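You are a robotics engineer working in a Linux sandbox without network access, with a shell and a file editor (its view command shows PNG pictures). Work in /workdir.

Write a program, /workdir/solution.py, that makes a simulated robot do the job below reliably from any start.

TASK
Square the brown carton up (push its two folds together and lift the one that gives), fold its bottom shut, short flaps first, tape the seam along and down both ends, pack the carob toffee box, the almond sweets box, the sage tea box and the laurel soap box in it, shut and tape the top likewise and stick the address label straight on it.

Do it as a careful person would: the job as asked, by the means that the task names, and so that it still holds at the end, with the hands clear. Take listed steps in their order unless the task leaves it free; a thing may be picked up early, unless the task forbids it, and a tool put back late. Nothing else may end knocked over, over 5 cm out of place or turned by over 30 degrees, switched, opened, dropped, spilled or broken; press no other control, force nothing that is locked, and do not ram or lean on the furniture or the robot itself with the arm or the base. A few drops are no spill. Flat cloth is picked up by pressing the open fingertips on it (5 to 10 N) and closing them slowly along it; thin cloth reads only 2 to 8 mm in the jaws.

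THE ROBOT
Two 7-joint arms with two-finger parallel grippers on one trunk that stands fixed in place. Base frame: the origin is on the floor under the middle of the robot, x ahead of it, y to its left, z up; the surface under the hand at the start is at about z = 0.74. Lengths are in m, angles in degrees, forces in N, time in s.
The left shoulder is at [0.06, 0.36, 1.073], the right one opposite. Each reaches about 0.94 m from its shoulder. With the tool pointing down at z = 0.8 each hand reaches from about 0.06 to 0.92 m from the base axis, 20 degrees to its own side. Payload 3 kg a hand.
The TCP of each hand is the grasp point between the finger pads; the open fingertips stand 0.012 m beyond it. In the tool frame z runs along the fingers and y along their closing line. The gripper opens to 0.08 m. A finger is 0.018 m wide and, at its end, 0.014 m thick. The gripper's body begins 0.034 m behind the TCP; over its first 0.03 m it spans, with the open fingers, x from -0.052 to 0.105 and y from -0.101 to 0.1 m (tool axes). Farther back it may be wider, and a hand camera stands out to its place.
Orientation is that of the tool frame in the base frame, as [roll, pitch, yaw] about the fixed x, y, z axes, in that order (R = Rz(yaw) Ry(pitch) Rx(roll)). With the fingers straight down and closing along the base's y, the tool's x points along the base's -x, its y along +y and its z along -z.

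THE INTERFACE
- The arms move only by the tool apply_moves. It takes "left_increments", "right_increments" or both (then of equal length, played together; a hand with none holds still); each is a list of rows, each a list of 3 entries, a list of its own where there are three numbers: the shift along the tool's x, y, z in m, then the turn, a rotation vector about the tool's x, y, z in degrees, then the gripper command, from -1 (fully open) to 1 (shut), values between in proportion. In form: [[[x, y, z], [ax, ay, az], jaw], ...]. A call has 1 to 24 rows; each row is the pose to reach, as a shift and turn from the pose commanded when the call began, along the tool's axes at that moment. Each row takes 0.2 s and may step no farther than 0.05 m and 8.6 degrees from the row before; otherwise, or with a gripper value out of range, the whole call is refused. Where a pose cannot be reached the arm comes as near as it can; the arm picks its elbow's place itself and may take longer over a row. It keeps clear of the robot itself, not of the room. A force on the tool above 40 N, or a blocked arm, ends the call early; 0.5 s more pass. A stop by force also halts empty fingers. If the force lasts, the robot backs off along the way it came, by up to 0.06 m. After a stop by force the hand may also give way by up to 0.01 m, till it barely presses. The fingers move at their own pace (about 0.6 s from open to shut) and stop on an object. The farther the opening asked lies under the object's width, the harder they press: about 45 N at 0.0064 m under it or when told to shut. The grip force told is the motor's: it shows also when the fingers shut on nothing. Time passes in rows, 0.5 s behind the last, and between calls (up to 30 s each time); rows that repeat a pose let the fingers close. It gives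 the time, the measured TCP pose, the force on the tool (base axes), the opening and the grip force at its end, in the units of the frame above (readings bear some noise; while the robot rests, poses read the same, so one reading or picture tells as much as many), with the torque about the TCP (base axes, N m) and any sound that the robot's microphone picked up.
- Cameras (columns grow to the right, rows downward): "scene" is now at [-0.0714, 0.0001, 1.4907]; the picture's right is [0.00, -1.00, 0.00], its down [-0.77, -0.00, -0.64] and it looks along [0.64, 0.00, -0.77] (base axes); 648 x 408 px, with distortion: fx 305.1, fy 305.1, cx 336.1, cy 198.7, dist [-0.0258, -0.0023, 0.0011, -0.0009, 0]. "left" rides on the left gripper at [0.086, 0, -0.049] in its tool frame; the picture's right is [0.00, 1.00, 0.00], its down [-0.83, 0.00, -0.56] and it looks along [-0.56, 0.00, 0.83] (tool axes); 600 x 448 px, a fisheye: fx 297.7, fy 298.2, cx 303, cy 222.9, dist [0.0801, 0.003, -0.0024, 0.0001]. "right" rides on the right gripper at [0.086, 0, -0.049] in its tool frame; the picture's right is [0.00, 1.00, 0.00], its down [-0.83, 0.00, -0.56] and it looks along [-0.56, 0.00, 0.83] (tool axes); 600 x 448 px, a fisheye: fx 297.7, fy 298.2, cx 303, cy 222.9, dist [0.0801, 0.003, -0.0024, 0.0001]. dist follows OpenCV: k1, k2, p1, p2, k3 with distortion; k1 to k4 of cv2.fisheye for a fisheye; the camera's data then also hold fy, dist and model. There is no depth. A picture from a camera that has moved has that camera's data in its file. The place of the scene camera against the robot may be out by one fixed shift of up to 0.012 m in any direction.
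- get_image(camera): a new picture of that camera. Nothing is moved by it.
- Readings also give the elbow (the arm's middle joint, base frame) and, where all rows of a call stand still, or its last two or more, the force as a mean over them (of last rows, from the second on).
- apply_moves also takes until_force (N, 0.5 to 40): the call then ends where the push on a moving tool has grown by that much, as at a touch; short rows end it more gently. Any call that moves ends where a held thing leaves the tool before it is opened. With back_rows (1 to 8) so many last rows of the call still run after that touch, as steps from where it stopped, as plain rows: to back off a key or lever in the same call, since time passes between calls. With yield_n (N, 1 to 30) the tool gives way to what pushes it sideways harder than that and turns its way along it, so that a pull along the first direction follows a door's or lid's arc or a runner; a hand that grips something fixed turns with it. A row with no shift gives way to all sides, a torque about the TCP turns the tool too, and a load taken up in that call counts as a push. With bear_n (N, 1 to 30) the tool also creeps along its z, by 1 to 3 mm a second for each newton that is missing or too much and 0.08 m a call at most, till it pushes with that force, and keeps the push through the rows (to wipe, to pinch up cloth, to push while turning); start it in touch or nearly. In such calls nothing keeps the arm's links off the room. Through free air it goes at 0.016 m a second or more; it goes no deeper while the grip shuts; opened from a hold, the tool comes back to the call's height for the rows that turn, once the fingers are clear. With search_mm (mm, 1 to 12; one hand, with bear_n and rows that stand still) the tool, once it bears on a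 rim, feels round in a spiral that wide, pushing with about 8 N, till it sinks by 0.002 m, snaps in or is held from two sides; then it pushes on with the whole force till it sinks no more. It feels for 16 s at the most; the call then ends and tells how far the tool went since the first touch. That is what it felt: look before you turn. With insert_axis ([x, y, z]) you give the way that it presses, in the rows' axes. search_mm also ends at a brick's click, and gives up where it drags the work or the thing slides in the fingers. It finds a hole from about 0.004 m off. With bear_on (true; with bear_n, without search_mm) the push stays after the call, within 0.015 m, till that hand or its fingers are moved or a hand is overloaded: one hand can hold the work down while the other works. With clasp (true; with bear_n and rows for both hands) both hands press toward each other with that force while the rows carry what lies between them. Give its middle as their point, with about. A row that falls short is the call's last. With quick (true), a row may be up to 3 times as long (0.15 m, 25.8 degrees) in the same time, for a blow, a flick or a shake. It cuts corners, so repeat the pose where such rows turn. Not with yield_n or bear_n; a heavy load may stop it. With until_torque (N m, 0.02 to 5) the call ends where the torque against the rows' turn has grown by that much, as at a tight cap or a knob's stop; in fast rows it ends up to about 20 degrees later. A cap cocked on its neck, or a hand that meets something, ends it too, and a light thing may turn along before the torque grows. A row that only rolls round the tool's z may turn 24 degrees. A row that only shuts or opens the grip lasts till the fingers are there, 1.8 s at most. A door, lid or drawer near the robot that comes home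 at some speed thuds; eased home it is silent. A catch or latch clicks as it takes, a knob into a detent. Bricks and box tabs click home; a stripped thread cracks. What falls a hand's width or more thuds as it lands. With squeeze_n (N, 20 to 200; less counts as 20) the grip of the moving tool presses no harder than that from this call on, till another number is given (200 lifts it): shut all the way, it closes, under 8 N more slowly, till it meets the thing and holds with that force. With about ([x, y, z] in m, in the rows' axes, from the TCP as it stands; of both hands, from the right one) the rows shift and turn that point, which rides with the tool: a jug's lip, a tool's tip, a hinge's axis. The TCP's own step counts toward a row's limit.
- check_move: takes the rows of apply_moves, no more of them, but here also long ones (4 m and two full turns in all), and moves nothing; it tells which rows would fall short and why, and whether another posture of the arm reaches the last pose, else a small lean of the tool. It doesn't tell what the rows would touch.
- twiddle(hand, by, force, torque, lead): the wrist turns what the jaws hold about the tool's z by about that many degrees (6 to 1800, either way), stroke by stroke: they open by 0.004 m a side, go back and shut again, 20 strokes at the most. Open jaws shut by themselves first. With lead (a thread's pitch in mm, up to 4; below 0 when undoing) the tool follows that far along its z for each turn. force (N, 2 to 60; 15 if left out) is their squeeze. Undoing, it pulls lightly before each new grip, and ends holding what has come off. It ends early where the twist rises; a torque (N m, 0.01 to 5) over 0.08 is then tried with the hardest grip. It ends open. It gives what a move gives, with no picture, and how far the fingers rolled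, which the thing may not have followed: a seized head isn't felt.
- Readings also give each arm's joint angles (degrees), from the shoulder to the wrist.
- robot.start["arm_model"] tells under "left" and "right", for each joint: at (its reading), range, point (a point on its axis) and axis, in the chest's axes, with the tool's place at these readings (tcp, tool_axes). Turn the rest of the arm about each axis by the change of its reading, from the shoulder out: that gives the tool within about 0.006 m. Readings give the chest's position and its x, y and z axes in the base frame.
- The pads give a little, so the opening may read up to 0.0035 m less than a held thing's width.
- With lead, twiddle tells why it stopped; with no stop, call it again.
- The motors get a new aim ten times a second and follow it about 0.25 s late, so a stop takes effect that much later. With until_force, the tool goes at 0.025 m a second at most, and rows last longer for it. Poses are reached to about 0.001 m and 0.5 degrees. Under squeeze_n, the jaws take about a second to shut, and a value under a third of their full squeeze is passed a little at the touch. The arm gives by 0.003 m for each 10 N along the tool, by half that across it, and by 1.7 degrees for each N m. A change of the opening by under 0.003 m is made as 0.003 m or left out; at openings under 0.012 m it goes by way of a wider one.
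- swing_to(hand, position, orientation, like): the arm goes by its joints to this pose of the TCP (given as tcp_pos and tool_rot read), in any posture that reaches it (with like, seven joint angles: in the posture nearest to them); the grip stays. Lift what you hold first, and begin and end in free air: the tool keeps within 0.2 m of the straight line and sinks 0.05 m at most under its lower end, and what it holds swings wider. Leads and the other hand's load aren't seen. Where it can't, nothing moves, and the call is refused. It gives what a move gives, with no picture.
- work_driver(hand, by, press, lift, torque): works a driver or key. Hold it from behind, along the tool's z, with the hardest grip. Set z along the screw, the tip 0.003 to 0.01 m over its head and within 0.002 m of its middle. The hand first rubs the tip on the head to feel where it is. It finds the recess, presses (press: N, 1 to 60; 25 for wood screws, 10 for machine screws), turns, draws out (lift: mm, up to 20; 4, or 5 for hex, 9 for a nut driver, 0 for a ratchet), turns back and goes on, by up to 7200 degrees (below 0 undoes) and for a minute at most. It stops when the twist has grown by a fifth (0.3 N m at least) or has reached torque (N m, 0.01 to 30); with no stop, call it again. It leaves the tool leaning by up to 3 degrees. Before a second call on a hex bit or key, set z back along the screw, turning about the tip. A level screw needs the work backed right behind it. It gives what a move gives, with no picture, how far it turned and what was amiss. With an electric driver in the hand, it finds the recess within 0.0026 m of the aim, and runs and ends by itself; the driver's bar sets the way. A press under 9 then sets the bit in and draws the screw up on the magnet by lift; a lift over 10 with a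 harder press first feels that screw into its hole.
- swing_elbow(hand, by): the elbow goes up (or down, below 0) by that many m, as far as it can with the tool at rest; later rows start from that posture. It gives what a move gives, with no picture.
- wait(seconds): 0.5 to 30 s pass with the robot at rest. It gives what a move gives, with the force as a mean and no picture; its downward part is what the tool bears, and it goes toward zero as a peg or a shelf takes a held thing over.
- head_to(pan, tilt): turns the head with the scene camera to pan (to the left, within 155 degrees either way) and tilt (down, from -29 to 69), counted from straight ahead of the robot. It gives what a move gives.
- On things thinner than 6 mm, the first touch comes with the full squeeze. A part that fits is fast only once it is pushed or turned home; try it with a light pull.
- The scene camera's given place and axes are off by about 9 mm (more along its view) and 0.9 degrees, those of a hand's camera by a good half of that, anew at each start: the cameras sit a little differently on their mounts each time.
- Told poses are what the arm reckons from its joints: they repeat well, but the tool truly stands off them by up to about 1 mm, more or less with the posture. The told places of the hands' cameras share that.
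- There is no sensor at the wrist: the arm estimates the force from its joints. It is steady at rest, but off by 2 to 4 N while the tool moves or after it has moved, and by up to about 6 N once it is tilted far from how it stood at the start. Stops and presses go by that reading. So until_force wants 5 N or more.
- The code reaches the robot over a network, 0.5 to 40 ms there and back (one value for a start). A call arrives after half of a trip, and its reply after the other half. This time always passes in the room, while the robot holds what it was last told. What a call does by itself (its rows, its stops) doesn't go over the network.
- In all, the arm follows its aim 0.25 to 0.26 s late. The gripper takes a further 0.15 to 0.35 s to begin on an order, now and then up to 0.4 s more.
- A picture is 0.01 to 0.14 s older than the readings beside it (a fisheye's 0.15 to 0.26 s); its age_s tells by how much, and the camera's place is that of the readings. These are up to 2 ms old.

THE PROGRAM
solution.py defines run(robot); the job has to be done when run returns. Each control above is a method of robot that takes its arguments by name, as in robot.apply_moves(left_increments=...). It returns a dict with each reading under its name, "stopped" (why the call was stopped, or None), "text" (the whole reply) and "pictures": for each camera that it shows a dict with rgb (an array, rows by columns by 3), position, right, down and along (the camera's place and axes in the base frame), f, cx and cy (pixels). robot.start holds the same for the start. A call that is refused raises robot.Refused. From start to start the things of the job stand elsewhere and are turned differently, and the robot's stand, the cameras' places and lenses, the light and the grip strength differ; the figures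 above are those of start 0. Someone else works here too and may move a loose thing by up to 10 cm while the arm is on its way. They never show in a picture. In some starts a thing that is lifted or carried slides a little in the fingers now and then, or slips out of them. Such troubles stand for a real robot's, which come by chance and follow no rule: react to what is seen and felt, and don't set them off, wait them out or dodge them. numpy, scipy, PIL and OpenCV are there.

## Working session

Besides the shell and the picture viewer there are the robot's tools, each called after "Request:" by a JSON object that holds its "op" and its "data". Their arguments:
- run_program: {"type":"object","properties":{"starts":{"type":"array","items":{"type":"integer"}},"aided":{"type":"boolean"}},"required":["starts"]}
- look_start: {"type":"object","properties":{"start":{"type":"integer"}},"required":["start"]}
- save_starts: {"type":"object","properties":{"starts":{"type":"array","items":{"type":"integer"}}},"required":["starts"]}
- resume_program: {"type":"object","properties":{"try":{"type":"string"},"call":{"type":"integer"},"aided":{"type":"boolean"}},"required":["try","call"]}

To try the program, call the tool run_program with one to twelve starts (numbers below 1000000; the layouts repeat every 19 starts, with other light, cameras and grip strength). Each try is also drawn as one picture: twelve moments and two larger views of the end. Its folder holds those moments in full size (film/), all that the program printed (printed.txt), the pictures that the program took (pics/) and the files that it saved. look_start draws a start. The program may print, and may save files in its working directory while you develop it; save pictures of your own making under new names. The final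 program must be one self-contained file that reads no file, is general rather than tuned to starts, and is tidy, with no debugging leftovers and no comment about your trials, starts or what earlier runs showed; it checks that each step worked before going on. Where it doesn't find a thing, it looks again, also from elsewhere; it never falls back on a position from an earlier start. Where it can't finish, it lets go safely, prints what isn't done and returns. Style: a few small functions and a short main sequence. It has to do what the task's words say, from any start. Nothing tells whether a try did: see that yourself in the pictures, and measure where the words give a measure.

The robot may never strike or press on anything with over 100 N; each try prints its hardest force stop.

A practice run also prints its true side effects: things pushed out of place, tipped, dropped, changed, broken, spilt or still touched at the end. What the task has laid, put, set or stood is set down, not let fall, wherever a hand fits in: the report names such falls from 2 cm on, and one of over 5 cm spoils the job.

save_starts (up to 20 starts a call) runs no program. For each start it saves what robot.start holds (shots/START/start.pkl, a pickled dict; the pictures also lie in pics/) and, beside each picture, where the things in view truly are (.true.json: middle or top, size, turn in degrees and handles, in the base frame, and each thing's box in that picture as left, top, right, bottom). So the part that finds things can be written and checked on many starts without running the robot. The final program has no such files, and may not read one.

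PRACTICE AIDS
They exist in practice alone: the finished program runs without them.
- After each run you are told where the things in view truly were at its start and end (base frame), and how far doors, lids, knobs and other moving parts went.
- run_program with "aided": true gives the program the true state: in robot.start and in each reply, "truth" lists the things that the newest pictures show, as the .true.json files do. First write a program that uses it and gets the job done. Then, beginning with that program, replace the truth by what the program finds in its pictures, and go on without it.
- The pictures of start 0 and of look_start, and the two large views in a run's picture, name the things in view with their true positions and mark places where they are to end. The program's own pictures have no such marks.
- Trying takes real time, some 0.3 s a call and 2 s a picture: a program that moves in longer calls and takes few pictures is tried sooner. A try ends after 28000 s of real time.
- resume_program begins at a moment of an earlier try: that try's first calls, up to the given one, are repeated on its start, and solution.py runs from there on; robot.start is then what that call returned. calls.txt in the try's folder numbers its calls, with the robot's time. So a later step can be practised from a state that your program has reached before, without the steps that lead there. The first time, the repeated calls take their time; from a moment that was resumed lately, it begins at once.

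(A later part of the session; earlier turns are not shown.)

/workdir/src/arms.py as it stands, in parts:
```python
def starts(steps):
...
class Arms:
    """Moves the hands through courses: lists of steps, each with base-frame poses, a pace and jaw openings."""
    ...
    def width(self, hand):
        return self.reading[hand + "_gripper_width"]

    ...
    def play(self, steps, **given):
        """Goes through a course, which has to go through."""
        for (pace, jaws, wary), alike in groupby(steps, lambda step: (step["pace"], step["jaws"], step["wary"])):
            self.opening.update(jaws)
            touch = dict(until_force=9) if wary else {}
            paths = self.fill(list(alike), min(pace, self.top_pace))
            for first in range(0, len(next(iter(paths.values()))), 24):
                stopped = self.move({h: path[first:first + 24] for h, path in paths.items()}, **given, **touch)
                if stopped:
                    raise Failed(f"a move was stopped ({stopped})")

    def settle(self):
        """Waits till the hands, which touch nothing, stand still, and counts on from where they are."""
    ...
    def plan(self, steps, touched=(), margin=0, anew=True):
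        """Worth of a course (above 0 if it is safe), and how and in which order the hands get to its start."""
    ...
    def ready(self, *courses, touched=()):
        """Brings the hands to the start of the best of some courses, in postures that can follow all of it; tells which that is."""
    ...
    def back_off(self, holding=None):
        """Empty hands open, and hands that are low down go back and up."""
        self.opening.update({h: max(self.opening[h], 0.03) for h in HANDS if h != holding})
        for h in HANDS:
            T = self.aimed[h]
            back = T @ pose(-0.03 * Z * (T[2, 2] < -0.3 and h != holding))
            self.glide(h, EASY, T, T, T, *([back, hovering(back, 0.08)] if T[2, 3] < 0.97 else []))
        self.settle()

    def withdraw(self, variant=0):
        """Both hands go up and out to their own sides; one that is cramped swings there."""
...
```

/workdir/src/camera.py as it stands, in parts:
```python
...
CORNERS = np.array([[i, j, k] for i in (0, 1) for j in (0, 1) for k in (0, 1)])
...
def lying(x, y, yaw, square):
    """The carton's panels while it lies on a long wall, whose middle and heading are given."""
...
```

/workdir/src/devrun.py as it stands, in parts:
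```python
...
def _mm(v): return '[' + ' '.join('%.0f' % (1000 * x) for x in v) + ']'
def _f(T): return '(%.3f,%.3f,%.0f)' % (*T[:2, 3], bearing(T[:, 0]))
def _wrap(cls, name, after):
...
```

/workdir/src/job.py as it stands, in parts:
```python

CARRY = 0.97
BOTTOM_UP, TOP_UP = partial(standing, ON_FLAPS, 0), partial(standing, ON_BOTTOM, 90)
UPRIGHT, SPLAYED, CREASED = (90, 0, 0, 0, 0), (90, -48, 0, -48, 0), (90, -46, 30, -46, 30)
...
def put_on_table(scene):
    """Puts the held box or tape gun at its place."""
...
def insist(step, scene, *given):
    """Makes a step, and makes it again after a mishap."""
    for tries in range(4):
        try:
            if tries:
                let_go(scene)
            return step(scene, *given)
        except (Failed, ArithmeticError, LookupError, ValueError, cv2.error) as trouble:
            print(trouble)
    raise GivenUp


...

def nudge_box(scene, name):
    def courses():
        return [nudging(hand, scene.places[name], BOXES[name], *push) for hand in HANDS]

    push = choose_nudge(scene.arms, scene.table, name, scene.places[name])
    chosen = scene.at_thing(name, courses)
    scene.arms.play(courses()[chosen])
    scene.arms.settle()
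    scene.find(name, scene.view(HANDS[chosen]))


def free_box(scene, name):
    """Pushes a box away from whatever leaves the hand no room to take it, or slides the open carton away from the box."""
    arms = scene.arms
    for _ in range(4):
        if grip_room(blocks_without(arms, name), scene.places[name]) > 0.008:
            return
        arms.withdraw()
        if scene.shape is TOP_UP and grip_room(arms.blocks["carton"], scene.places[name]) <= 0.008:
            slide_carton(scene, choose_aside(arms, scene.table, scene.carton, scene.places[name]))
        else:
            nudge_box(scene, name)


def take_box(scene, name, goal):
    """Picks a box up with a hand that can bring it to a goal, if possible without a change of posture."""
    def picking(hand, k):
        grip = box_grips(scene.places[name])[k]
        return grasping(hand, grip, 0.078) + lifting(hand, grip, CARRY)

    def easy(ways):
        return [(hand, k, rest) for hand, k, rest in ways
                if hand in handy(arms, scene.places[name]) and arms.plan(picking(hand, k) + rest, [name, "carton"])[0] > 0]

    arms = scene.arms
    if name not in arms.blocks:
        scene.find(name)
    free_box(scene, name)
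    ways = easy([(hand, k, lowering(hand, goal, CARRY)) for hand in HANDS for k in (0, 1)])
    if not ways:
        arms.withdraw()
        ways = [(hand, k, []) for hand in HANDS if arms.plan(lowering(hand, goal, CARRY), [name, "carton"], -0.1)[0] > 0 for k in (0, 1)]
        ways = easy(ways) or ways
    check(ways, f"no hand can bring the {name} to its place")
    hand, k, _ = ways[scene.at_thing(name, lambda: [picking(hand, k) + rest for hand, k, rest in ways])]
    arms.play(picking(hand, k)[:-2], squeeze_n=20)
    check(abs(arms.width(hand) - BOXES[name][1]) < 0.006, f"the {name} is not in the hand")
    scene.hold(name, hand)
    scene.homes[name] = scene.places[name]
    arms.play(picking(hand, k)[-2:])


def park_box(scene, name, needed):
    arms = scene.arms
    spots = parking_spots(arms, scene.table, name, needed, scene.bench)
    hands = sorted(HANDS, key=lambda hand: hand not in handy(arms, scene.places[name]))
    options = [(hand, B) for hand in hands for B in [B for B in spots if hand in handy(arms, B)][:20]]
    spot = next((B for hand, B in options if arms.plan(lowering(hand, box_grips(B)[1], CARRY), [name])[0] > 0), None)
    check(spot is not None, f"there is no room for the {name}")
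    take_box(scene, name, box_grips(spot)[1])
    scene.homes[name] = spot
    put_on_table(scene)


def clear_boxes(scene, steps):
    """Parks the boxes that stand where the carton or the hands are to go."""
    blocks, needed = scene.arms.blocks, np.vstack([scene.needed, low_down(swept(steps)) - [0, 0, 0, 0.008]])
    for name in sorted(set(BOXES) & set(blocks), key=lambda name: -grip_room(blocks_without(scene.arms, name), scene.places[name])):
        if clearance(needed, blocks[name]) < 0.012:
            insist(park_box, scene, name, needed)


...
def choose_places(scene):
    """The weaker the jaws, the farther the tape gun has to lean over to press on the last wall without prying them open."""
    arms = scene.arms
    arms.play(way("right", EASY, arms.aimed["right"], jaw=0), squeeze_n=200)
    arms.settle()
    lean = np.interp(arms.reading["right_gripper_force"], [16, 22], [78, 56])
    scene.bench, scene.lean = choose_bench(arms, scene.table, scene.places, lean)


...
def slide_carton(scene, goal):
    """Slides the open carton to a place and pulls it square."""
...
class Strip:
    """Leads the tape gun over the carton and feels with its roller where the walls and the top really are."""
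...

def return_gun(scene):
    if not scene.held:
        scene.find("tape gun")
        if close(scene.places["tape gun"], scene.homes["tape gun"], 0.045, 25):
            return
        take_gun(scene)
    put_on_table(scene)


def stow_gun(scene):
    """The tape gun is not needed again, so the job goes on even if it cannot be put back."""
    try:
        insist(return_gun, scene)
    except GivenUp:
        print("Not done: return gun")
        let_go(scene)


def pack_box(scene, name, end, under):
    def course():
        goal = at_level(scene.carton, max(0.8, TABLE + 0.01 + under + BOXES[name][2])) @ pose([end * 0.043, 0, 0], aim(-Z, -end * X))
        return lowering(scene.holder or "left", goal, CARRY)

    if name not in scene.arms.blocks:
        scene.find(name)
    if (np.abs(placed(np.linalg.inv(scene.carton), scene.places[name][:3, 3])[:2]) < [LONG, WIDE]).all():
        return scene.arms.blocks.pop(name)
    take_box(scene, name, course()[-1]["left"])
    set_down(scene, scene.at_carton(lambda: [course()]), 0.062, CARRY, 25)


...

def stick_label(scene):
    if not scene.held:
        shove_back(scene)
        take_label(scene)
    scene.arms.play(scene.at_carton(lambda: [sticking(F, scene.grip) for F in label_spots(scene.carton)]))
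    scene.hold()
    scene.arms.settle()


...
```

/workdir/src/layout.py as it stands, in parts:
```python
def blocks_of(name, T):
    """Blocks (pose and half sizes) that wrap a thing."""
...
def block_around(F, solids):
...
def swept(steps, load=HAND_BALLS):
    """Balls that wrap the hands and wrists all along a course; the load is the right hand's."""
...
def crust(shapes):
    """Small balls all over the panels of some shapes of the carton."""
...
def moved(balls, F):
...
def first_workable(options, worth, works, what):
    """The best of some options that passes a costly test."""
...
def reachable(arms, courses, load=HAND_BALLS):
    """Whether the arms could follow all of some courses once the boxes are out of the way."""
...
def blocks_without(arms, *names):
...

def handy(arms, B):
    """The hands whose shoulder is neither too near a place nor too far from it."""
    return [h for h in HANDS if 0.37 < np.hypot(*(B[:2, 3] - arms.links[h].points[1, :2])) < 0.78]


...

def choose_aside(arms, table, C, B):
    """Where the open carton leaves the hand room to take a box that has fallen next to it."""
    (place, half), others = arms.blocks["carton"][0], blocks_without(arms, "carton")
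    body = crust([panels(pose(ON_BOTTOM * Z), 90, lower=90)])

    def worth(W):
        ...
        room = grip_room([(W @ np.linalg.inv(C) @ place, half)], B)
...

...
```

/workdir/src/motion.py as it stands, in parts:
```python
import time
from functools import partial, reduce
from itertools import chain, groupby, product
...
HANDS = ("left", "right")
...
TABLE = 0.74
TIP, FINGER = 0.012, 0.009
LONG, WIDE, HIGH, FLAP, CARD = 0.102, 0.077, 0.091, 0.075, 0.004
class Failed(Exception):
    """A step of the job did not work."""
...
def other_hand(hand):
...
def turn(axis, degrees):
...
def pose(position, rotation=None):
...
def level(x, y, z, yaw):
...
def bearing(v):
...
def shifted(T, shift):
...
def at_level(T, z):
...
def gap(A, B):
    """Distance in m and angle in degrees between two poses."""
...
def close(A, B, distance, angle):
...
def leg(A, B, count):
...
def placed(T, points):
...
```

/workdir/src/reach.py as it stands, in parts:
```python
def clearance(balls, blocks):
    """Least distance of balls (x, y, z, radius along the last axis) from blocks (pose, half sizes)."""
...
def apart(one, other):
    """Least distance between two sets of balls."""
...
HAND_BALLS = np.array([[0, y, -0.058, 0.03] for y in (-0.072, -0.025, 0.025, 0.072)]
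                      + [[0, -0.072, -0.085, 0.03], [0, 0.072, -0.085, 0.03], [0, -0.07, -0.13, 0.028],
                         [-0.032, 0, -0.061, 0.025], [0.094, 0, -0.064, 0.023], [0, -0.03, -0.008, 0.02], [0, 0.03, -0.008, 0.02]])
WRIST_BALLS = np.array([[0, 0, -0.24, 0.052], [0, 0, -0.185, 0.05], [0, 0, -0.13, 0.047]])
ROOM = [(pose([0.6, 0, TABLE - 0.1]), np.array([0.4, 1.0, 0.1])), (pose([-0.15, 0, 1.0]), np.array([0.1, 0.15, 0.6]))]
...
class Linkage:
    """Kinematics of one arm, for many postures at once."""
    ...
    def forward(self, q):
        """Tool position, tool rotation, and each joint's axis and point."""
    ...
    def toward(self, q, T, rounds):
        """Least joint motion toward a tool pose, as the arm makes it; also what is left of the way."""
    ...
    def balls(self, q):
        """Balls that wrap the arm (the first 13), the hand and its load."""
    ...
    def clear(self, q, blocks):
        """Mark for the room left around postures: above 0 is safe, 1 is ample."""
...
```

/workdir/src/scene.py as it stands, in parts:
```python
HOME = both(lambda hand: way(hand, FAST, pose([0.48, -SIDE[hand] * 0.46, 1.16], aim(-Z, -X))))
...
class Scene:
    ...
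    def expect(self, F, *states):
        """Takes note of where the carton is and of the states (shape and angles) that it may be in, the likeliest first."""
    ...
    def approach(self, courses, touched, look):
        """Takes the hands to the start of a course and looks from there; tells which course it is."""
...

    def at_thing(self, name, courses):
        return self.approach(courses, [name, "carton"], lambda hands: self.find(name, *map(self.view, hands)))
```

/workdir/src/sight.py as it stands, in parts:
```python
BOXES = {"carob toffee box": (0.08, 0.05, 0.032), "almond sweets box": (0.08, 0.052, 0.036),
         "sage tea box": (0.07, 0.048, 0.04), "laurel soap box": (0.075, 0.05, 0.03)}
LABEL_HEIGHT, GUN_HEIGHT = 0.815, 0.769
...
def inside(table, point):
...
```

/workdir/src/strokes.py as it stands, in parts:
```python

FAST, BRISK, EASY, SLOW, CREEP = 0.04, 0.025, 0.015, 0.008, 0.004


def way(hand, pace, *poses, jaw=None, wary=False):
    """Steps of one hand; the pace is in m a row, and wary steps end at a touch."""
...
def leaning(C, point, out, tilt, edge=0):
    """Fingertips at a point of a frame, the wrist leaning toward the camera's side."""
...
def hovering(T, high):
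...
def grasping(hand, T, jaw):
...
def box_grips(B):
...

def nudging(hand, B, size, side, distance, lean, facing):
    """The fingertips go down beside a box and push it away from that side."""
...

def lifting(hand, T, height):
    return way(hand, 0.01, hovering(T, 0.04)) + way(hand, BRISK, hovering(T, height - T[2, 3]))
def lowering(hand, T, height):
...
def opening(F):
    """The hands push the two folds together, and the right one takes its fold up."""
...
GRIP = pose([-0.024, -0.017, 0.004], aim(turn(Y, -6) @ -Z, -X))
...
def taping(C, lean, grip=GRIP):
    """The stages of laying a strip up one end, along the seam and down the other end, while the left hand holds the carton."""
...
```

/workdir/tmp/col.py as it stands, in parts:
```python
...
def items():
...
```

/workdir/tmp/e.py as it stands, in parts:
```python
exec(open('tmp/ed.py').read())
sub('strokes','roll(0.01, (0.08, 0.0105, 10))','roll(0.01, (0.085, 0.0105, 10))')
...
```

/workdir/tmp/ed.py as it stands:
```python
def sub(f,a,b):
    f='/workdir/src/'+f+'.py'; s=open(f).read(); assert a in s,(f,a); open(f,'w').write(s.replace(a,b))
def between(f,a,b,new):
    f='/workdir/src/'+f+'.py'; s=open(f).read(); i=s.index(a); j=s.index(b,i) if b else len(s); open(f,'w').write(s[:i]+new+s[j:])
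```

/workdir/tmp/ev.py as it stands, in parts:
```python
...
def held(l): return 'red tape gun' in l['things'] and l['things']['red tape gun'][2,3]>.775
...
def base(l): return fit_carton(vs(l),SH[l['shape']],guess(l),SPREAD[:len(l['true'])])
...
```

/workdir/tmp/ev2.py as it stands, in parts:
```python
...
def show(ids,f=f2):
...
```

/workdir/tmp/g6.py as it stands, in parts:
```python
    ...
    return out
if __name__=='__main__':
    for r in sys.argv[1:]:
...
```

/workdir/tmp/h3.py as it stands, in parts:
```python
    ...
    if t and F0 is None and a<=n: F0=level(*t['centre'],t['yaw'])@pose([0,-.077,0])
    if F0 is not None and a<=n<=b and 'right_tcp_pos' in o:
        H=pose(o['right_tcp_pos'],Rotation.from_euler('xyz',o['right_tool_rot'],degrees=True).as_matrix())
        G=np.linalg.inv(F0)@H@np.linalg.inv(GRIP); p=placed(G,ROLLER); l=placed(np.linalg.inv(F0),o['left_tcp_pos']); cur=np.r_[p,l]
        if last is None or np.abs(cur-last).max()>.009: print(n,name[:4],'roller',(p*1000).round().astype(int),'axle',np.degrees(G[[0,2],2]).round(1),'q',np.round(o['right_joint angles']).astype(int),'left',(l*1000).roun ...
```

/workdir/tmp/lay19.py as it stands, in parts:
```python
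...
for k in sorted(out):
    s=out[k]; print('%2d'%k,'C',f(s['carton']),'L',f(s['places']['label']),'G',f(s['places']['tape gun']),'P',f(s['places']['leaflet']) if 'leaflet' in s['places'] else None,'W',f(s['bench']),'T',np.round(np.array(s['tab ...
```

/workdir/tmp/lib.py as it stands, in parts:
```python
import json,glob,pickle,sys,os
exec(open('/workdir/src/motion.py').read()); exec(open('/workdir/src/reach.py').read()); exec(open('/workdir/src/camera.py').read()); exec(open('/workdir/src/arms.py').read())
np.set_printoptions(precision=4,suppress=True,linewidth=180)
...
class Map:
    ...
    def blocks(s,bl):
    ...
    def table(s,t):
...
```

```bash
cd /workdir && cat > tmp/sim.py <<'E'
# kinematic test bench: python3 tmp/sim.py mode first last [verbose]   mode: b = boxes only, f = full job; seeds <19 are the real layouts
import sys,pickle,builtins,traceback,os
SRC=os.environ.get('SRC','/workdir/src')
for _p in 'motion reach arms strokes camera sight layout scene job'.split(): exec(compile(open(f'{SRC}/{_p}.py').read(),_p+'.py','exec'))
np.set_printoptions(precision=3,suppress=True,linewidth=180)
LAY=pickle.load(open('/workdir/tmp/lay19.pkl','rb')); VERB=len(sys.argv)>4
def fp(T): return '(%.3f,%.3f,%.0f)'%(*T[:2,3],bearing(T[:,0]))
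def say(*a):
    if VERB: builtins.print(*a,flush=True)
def rect_gap(A,B):
    """gap between the lowest blocks of two things"""
    pts=np.array([[x,y,0,0] for x in np.linspace(-1,1,7) for y in np.linspace(-1,1,7)])
    def one(a,b): return min(float(clearance(np.column_stack([placed(at_level(p,0),pts[:,:3]*h),pts[:,3]]),[(at_level(q,0),g) for q,g in b])) for p,h in a)
    return min(one(A,B),one(B,A))
def corner(table):
    t=table[:,0]; return np.array([t[:,0].max()-.76,t[:,1].max(),0])
def flat_block(F): return [block_around(F,lying(*F[:2,3],bearing(F[:,0]),2))]
def make(seed):
    rng=np.random.default_rng(seed); s=LAY[seed%19]; W=dict(places={k:v.copy() for k,v in s['places'].items()},table=s['table'].copy(),carton=s['carton'].copy(),first=s['first'])
    if seed<38: return W,rng
    sh=np.array([rng.uniform(.2,.35),rng.uniform(.35,.55),0])-corner(s['table']); sh=np.clip(sh,-.05,.05)
    W['table']=(W['table']+sh[:2]).astype(np.float32)
    while True:
        j=lambda T,d,a: shifted(T,sh+np.r_[rng.uniform(-d,d,2),0])@level(0,0,0,rng.uniform(-a,a))
        P={k:j(v,.025,10) for k,v in s['places'].items() if k not in BOXES}
        mid=s['carton']@pose(.075*X); C=j(mid,.03,25 if rng.random()<.7 else 180)@pose(-.075*X)
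        bl={k:blocks_of(k,v) for k,v in P.items()}; bl['carton']=flat_block(C); ks=list(bl)
        if all(rect_gap(bl[a],bl[b])>.012 for i,a in enumerate(ks) for b in ks[:i]) and inside(W['table'],placed(C,.075*X))>.13: break
    c=corner(W['table'])
    for name in BOXES:
        for _ in range(2000):
            B=level(c[0]+rng.uniform(.08,.36),c[1]-rng.uniform(.17,.48),TABLE+BOXES[name][2],rng.uniform(-180,180)); b=blocks_of(name,B)
            if all(rect_gap(b,o)>(.025 if k in BOXES else .015) for k,o in bl.items()) and all(gap(B,P[k])[0]>.095 for k in BOXES if k in P): break
        P[name]=B; bl[name]=b
    W['places']=P; W['carton']=C
    return W,rng
class Fake:
    class Refused(Exception): pass
    def __init__(s,W,rng,slip,moves):
        s.W,s.rng,s.start=W,rng,W['first']; s.L={h:Linkage(s.start,h) for h in HANDS}; s.q={h:s.L[h].zero.copy() for h in HANDS}
        s.cmd={h:s.tcp(h) for h in HANDS}; s.w={h:.08 for h in HANDS}; s.held={}; s.t=0; s.n=0; s.notes=[]; s.slip=slip; s.moves=moves; s.packed=set(); s.scene=None; s.doom=None; s.grip=rng.uniform(15,30)
    def note(s,x):
        say('   !',x)
        if x not in s.notes: s.notes.append(x)
    def tcp(s,h): p,R=s.L[h].forward(s.q[h][None])[:2]; return pose(p[0],R[0])
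    def reading(s,stopped=None):
        s.n+=1; o=dict(stopped=stopped,t=s.t,heard='rip')
        for h in HANDS:
            T=s.tcp(h); o.update({h+'_tcp_pos':T[:3,3].tolist(),h+'_tool_rot':Rotation.from_matrix(T[:3,:3]).as_euler('xyz',degrees=True).tolist(),h+'_force':[0,0,0],h+'_torque':[0,0,0],h+'_gripper_width':s.w[h],h+'_gripper_force':s.grip,h+'_joint angles':s.q[h].tolist()})
        return o
    def wait(s,seconds): s.t+=seconds+.5; return s.reading()
    def obstacles(s,name): 
        bl=[b for k,v in s.W['places'].items() if k!=name and k not in s.packed and k not in [x[0] for x in s.held.values()] for b in blocks_of(k,v)[:(1 if k=='label' else 9)]]
        C=s.W['carton']; return bl+([] if s.scene.shape is lying and False else [(hovering(C,.04),np.array([LONG,WIDE,.04]))] if s.scene.shape is not lying else flat_block(C))
    def land(s,name,B,fall):
        P=s.W['places']; C=s.W['carton']
        if name=='tape gun': P[name]=at_level(level(*B[:3,3],bearing(B[:,0])),GUN_HEIGHT); return
        if s.scene.shape is TOP_UP and (np.abs(placed(np.linalg.inv(C),B[:3,3])[:2])<[LONG,WIDE]).all(): s.packed.add(name); P[name]=level(*B[:3,3],bearing(B[:,0])); return
        if inside(s.W['table'],B[:3,3])<.005: s.note('FLOOR'); raise SystemError('floor')
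        B=level(*B[:2,3],TABLE+BOXES[name][2],bearing(B[:,0]))
        if fall:
            for k in range(400):
                N=shifted(B,np.r_[s.rng.normal(0,.003+.0004*k,2),0])@level(0,0,0,s.rng.normal(0,5+k/4))
                if rect_gap(blocks_of(name,N),s.obstacles(name))>.001 and inside(s.W['table'],N[:3,3])>.03: B=N; break
        P[name]=B
    def meddle(s,name):
        P=s.W['places']
        for k in range(200):
            a=s.rng.uniform(0,360); N=shifted(P[name],s.rng.uniform(.04,.1)*turn(Z,a)[:,0])@level(0,0,0,s.rng.uniform(-20,20))
            if rect_gap(blocks_of(name,N),s.obstacles(name))>.008 and inside(s.W['table'],N[:3,3])>.05: say('   someone moves',name,fp(P[name]),fp(N)); P[name]=N; return
    def sense(s,h):
        L=s.L[h]; b=L.balls(s.q[h]); P=s.W['places']
        for k in ('label','leaflet','tape gun'):
            if k in P and not (k=='tape gun' and s.scene.step in ('tape','return_gun','stow_gun') and h=='right') and not (k=='label' and s.scene.step=='stick_label'):
                c=float(clearance(b,blocks_of(k,P[k])))
                if c<-.004: s.note('HIT %s %s in %s'%(h,k,s.scene.step))
        for k in BOXES:
            if k not in s.packed and k not in [x[0] for x in s.held.values()] and clearance(b[:-2],blocks_of(k,P[k]))<-.004: s.note('HIT %s %s in %s'%(h,k[:5],s.scene.step))
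        if apart(b,s.L[other_hand(h)].balls(s.q[other_hand(h)]))<-.025: s.note('HIT arms in '+s.scene.step)
        T=s.tcp(h); wr=np.hypot(*(T[:3,3]-.2*T[:3,2]-L.points[1])[:2])
        if wr<.33 and T[2,3]<.93 and T[2,2]<-.7 and s.scene.busy: s.note('near %s %.2f'%(h,wr) if not any(x.startswith('near') for x in s.notes) else s.notes[0])
        if h in s.held and s.held[h][0] in BOXES and inside(s.W['table'],T[:3,3])<.02: s.note('over edge')
    def jaws(s,h,want):
        T=s.tcp(h); P=s.W['places']
        if h in s.held:
            name,G=s.held[h]
            if want>s.w[h]: del s.held[h]; s.land(name,T@G,(T@G)[2,3]>.84); s.w[h]=want
            return
        if want<s.w[h]:
            for name in (*BOXES,'tape gun'):
                if name in s.packed: continue
                wd=BOXES[name][1] if name in BOXES else .022; c=P[name] if name in BOXES else P[name]@GRIP
                if want<wd<s.w[h] and np.linalg.norm((c[:3,3]-T[:3,3])*[1,1,2])<.02:
                    s.held[h]=(name,np.linalg.inv(T)@P[name]); s.w[h]=wd; s.doom=s.t+s.rng.uniform(1,9) if name in BOXES and s.rng.random()<s.slip else None; return
        s.w[h]=want
    def shove(s,h,before):
        T=s.tcp(h); tip=placed(T,TIP*Z); P=s.W['places']
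        if h in s.held or s.w[h]>.025: return
        for name in BOXES:
            if name in s.packed or tip[2]>P[name][2,3]: continue
            u=placed(np.linalg.inv(P[name]),tip)[:2]; pen=np.array(BOXES[name][:2])/2+.011-np.abs(u)
            if (pen>0).all():
                if placed(before,TIP*Z)[2]>P[name][2,3]: s.note('LAND on '+name[:5])
                k=pen.argmin(); P[name]=P[name]@pose(-np.sign(u[k])*pen[k]*np.eye(3)[k])@level(0,0,0,s.rng.normal(0,1.5))
                if rect_gap(blocks_of(name,P[name]),blocks_of('label',P['label'])[:1])<-.004: s.note('box pushed into feeder')
    def apply_moves(s,left_increments=None,right_increments=None,**k):
        rows={h:r for h,r in zip(HANDS,(left_increments,right_increments)) if r}; base=dict(s.cmd); s.t+=.5
        for i in range(len(next(iter(rows.values())))):
            s.t+=.2
            for h,r in rows.items():
                T=base[h]@pose(r[i][0],Rotation.from_rotvec(r[i][1],degrees=True).as_matrix()); before=s.tcp(h); s.cmd[h]=T
                s.q[h]=s.L[h].toward(s.q[h][None],T,5)[0][0]; s.jaws(h,(1-r[i][2])*.04); s.shove(h,before); s.sense(h)
                if h in s.held and s.doom and s.t>s.doom and T[2,3]>.8:
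                    name,G=s.held.pop(h); s.land(name,s.tcp(h)@G,True); s.doom=None; s.w[h]=0; say('   slip',name,fp(s.W['places'][name])); s.cmd={h:s.tcp(h) for h in HANDS}; return s.reading('slip')
        if any(not close(s.tcp(h),s.cmd[h],.018,6) for h in rows): s.cmd={h:s.tcp(h) for h in HANDS}
        return s.reading()
    def swing_to(s,hand,position,orientation,like):
        T=pose(position,Rotation.from_euler('xyz',orientation,degrees=True).as_matrix()); q,miss=s.L[hand].toward(np.array(like,float)[None],T,30)
        if miss[0]>.003: raise s.Refused()
        q0=s.q[hand]
        for f in np.linspace(0,1,9)[1:]:
            s.q[hand]=q0+f*(q[0]-q0)
            if hand in s.held and s.held[hand][0] in BOXES and inside(s.W['table'],s.tcp(hand)[:3,3])<.02: s.note('swing over edge')
        s.t+=3; s.cmd[hand]=T; return s.reading()
class Blind(Scene):
    step=''; busy=False
    def view(s,camera,gaze=None): return None
    def seek(s,name,finder,*v): return s.carton
    def find(s,name,*views):
        R=s.arms.robot
        if views and name in BOXES and R.moves and name not in R.packed and R.rng.random()<.4: R.moves-=1; R.meddle(name)
        s.note(name,shifted(R.W['places'][name],np.r_[R.rng.normal(0,.001,2),0]))
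    def survey(s):
        W=s.arms.robot.W; s.arms.ready(HOME); s.table=W['table']
        for n in W['places']: s.find(n)
        s.expect(W['carton'],(lying,[2]))
    def calibrate(s): pass
    def look(s):
        R=s.arms.robot; s.expect(s.carton,s.states[0]); R.W['carton']=s.carton
        for n in set(BOXES)&set(s.arms.blocks):
            if not close(R.W['places'][n],s.places[n],.025,360): s.note(n,R.W['places'][n])
    def look_at_grip(s): pass
handle_distances=lambda v:np.zeros(2)
def _lay(s): s.play(*taping(s.C,s.lean,s.grip))
Strip.lay=_lay
def _wrap(name,show):
    old=globals()[name]
    def new(*a,**k):
        sc=a[0]; was=getattr(sc,'busy',None)
        if isinstance(sc,Scene): sc.busy=True; say('  >',name,*show(*a)); COUNT[name]=COUNT.get(name,0)+1
        try: return old(*a,**k)
        finally:
            if isinstance(sc,Scene): sc.busy=was
    globals()[name]=new
COUNT={}
for _n in ('nudge_box','take_box'): _wrap(_n,lambda sc,name,*a:(name,fp(sc.places[name]),*[fp(x) for x in a[:1]]))
def print(*a):
    say('  TROUBLE',*a,*['%s:%d'%(f.name,f.lineno) for f in traceback.extract_tb(sys.exc_info()[2])][-4:]); TR.append(str(a[0])[:44].replace('a move was stopped ',''))
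def jump(scene):
    scene.arms.withdraw(); scene.expect(scene.bench,(TOP_UP,SPLAYED)); scene.arms.robot.W['carton']=scene.carton
def trial(seed,mode):
    global TR,LAST_SCENE
    TR=[]; COUNT.clear(); W,rng=make(seed); R=Fake(W,rng,0 if seed<19 else rng.choice([0,.2,.4]),0 if seed<19 else rng.choice([0,1,2])); R.scene=type('S',(),dict(step='',shape=lying,busy=False))
    arms=Arms(R); arms.keep_in_touch=lambda:None; LAST_SCENE=scene=R.scene=Blind(arms); t0=time.process_time(); res='ok'
    steps=[look_around,choose_places,lay_out]+([jump,pack,recentre] if mode=='b' else [square_up,splay,fold_short_flaps,fold_long_flaps,tape,return_gun,turn_over,splay,pack,recentre,fold_short_flaps,fold_long_flaps,tape,stow_gun,stick_label])
    say({k:fp(v) for k,v in W['places'].items()},fp(W['carton']),corner(W['table']))
    try:
        for st in steps:
            scene.step=st.__name__; say('STEP',scene.step,'' if scene.bench is None else fp(scene.bench)); insist(st,scene)
        if len(R.packed)<4: res='NOT PACKED'
    except (GivenUp,SystemError) as e: res='FAIL '+scene.step
    except Exception as e: res='CRASH '+traceback.format_exc()[-400:]
    tr={x:TR.count(x) for x in TR}
    builtins.print(seed,res,'t%.0f cpu%.0f'%(R.t,time.process_time()-t0),'n%d'%COUNT.get('nudge_box',0),'k%d'%COUNT.get('take_box',0),tr or '',R.notes or '',flush=True)
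if __name__=='__main__':
    for seed in (range(int(sys.argv[2]),int(sys.argv[3])+1) if ',' not in sys.argv[2] else [int(x) for x in sys.argv[2].split(',') if x]): trial(seed,sys.argv[1])
E
export OMP_NUM_THREADS=1; (timeout 500 python3 tmp/sim.py b 0 9 > tmp/s1.txt 2>&1 & timeout 500 python3 tmp/sim.py b 10 18 > tmp/s2.txt 2>&1; wait); cat tmp/s1.txt tmp/s2.txt | cut -c1-250
```

```text
0 ok t205 cpu21 n0 k6  
1 ok t265 cpu28 n1 k7  
2 FAIL lay_out t87 cpu54 n4 k6 {'there is no room to push the sage tea box fr': 4} 
3 FAIL lay_out t94 cpu51 n4 k6 {'there is no room to push the sage tea box fr': 4} 
4 FAIL pack t198 cpu62 n4 k9 {'there is no room to push the laurel soap box': 4} 
5 FAIL lay_out t87 cpu57 n4 k6 {'there is no room to push the laurel soap box': 4} 
6 ok t122 cpu17 n0 k4  
7 ok t241 cpu26 n0 k6  
8 FAIL lay_out t60 cpu56 n4 k5 {'there is no room to push the laurel soap box': 4} 
9 ok t296 cpu29 n1 k8  ['near left 0.33']
10 ok t228 cpu25 n0 k7  
11 ok t257 cpu31 n0 k7  ['near left 0.31']
12 ok t199 cpu23 n0 k6  
13 FAIL pack t241 cpu64 n5 k10 {'there is no room to push the laurel soap box': 4} 
14 ok t276 cpu28 n1 k6  ['near left 0.33']
15 ok t199 cpu23 n0 k6  
16 ok t247 cpu24 n1 k5  
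17 ok t246 cpu31 n1 k6  
18 ok t272 cpu29 n0 k7  
```

```bash
cd /workdir && cat > tmp/e1.py <<'E'
exec(open('tmp/ed.py').read())
sub('arms','''        self.opening.update({h: max(self.opening[h], 0.03) for h in HANDS if h != holding})
''','''        self.opening.update({h: np.clip(self.width(h) + 0.015, 0.03, 0.08) for h in HANDS if h != holding and self.opening[h] < 0.03})
''')
sub('reach','''WRIST_BALLS = ''','''SHUT_BALLS = np.vstack([HAND_BALLS[:-2], [0, 0, -0.002, 0.017]])
WRIST_BALLS = ''')
between('strokes','def nudging(','def lifting(','''def nudging(hand, B, size, side, distance, yaw, lean):
    """The shut fingertips go down beside a box and push it away from that side."""
    def tips(s, back=0):
        return leaning(B @ level(0, 0, 0, 90 * side), [s - size[side % 2] / 2 - TIP, 0, -0.012], turn(Z, yaw)[:, 0], -lean) @ pose(-back * Z)

    return (way(hand, FAST, tips(-0.016, 0.11), jaw=0) + way(hand, EASY, tips(-0.016, 0.04)) + way(hand, 0.005, tips(-0.016), wary=True)
            + way(hand, SLOW, tips(distance), tips(distance - 0.016)) + way(hand, EASY, tips(distance - 0.016, 0.11)))


''')
between('layout','def handy(','def choose_aside(','''def ease(arms, hand, B):
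    """By how much a place is neither too near a hand's shoulder nor too far from it."""
    return 0.205 - abs(np.hypot(*(B[:2, 3] - arms.links[hand].points[1, :2])) - 0.575)


def handy(arms, B):
    return [hand for hand in HANDS if ease(arms, hand, B) > 0]


def choose_parking(arms, table, name, hands, needed, bench):
    """A free place out of the way to which one of some hands can take a box; if there is none, one that both hands reach."""
    others, fingers = blocks_without(arms, name), np.array([[0, 0, 0, 0.08], [0, 0.08, 0.07, 0.05], [0, -0.08, 0.07, 0.05]])
    spots = [level(x, y, TABLE + BOXES[name][2], 0) for x in np.arange(0.2, 0.8, 0.02) for y in np.arange(-0.1, 0.6, 0.02)]
    spots = [B for B in spots if inside(table, B[:2, 3]) > 0.06 and clearance(moved(fingers, B), others) > 0.01]
    spots.sort(key=lambda B: gap(B, shifted(bench, 0.4 * Y))[0] - min(0.11, inside(table, B[:2, 3])))
    aside, shared = [B for B in spots if clearance(needed, blocks_of(name, B)) > 0.03], [B for B in spots if len(handy(arms, B)) > 1]
    for some, hand in product((aside, shared), hands):
        for B in [B for B in some if ease(arms, hand, B) > 0.01][:20]:
            if arms.plan(lowering(hand, box_grips(B)[1], CARRY), [name])[0] > 0:
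                return B
    raise Failed(f"there is no room for the {name}")


def grip_room(others, B):
    """How much room the hand has to take a box from above."""
    return max(float(clearance(swept(grasping("left", G, 0.078)), others)) for G in box_grips(B))


def freedom(arms, name, B):
    """Above 0 if a box at a place could be taken."""
    return min(grip_room(blocks_without(arms, name), B) - 0.008, 0.3 * max(ease(arms, hand, B) for hand in HANDS))


def nudges(arms, name, B, push):
    """The courses of a push, for the hands whose wrists it suits."""
    courses = {hand: nudging(hand, B, BOXES[name], *push) for hand in HANDS}
    return [steps for hand, steps in courses.items() if ease(arms, hand, steps[0][hand] @ pose(-0.1 * Z)) > 0]


def choose_nudge(arms, table, name, B):
    """The push that frees a box that stands too near something or out of easy reach."""
    others = blocks_without(arms, name)
    body = crust([[(CORNERS[:, [0, 2, 1]] - [0.5, 0.5, 1]) * BOXES[name]]]) * [1, 1, 1, 0]

    @cache
    def gain(side, distance):
        end = B @ pose(distance * turn(Z, 90 * side)[:, 0])
        passing = min(clearance(moved(body, F), others) for F in leg(B, end, 4))
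        return min(0.012, freedom(arms, name, end)) + 2 * min(0.004, passing) + min(0.07, inside(table, end[:2, 3])) - 0.05 * distance

    def worth(push):
        room = clearance(swept(nudging("right", B, BOXES[name], *push), SHUT_BALLS), others)
        return gain(*push[:2]) + 3 * min(0.008, room) + 0.1 * min(0.03, room) - 1e-4 * push[3] - 1e-3 * (push[2] % 180 > 0)

    pushes = product(range(4), (0.03, 0.055, 0.08, 0.11), range(0, 360, 45), (0, 30))
    pushes = [push for push in pushes if gain(*push[:2]) > gain(0, 0) and nudges(arms, name, B, push)]
    return first_workable(pushes, worth, lambda push: any(reachable(arms, [steps]) for steps in nudges(arms, name, B, push)), f"push the {name} free")


''')
sub('motion','from functools import partial, reduce','from functools import cache, partial, reduce')
sub('job','''CARRY = 0.97
''','')
sub('strokes','''FAST, BRISK, EASY, SLOW, CREEP = 0.04, 0.025, 0.015, 0.008, 0.004
''','''FAST, BRISK, EASY, SLOW, CREEP = 0.04, 0.025, 0.015, 0.008, 0.004
CARRY = 0.97
''')
between('job','def nudge_box(','def take_box(','''def nudge_box(scene, name):
    arms = scene.arms
    push = choose_nudge(arms, scene.table, name, scene.places[name])
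    hands = [hand for steps in nudges(arms, name, scene.places[name], push) for hand in starts(steps)]

    def courses():
        return [nudging(hand, scene.places[name], BOXES[name], *push) for hand in hands]

    chosen = scene.at_thing(name, courses, *BOXES)
    arms.play(courses()[chosen])
    arms.settle()
    scene.find(name, scene.view(hands[chosen]))


def free_box(scene, name):
    """Pushes a box to where a hand can take it, or slides the open carton away from the box."""
    arms = scene.arms
    if name not in arms.blocks:
        scene.find(name)
    for _ in range(4):
        if freedom(arms, name, scene.places[name]) > 0:
            return
        arms.withdraw()
        if scene.shape is TOP_UP and grip_room(arms.blocks["carton"], scene.places[name]) <= 0.008:
            slide_carton(scene, choose_aside(arms, scene.table, scene.carton, scene.places[name]))
        else:
            nudge_box(scene, name)


''')
sub('job','''    if name not in arms.blocks:
        scene.find(name)
    free_box(scene, name)
    ways = easy(''','''    ways = easy(''')
between('job','def park_box(','def clear_boxes(','''def park_box(scene, name, needed):
    for _ in range(3):
        free_box(scene, name)
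        if clearance(needed, scene.arms.blocks[name]) > 0.012:
            return
        spot = choose_parking(scene.arms, scene.table, name, handy(scene.arms, scene.places[name]) or HANDS, needed, scene.bench)
        take_box(scene, name, box_grips(spot)[1])
        scene.homes[name] = spot
        put_on_table(scene)
    raise Failed(f"the {name} stays in the way")


''')
sub('job','''    take_box(scene, name, course()[-1]["left"])
''','''    free_box(scene, name)
    take_box(scene, name, course()[-1]["left"])
''')
sub('job','for tries in range(4):\n        try:','for tries in range(7):\n        try:')
sub('scene','''    def at_thing(self, name, courses):
        return self.approach(courses, [name, "carton"], ''','''    def at_thing(self, name, courses, *touched):
        return self.approach(courses, [name, "carton", *touched], ''')
E
python3 tmp/e1.py; export OMP_NUM_THREADS=1; (timeout 550 python3 tmp/sim.py b 0 9 > tmp/s1.txt 2>&1 & timeout 550 python3 tmp/sim.py b 10 18 > tmp/s2.txt 2>&1; wait); cat tmp/s1.txt tmp/s2.txt | cut -c1-250
```

```text
0 ok t205 cpu23 n0 k6  
1 ok t265 cpu29 n1 k7  
2 ok t257 cpu32 n1 k7  
3 ok t265 cpu31 n1 k7  
4 ok t221 cpu25 n1 k6  
5 ok t218 cpu24 n1 k6  
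6 ok t122 cpu20 n0 k4  
7 ok t241 cpu29 n0 k6  
8 ok t230 cpu27 n1 k6  
9 ok t306 cpu31 n1 k8  
10 ok t228 cpu29 n0 k7  
11 ok t287 cpu38 n0 k8  
12 ok t194 cpu24 n0 k6  
13 ok t259 cpu26 n2 k7  ['near left 0.33']
14 ok t274 cpu33 n1 k6  ['near left 0.33']
15 ok t199 cpu26 n0 k6  
16 ok t244 cpu27 n1 k5  
17 ok t250 cpu35 n1 k6  
18 ok t270 cpu32 n0 k7  
```

```bash
cd /workdir; ./mk.sh 3; rm -rf tmp/srcA; cp -r src tmp/srcA; export OMP_NUM_THREADS=1 SRC=/workdir/tmp/srcA; (nohup python3 tmp/sim.py b 19 68 > tmp/s1.txt 2>&1 &) ; (nohup python3 tmp/sim.py b 69 118 > tmp/s2.txt 2>&1 &) ; sleep 1
```

```text
(no output)
```

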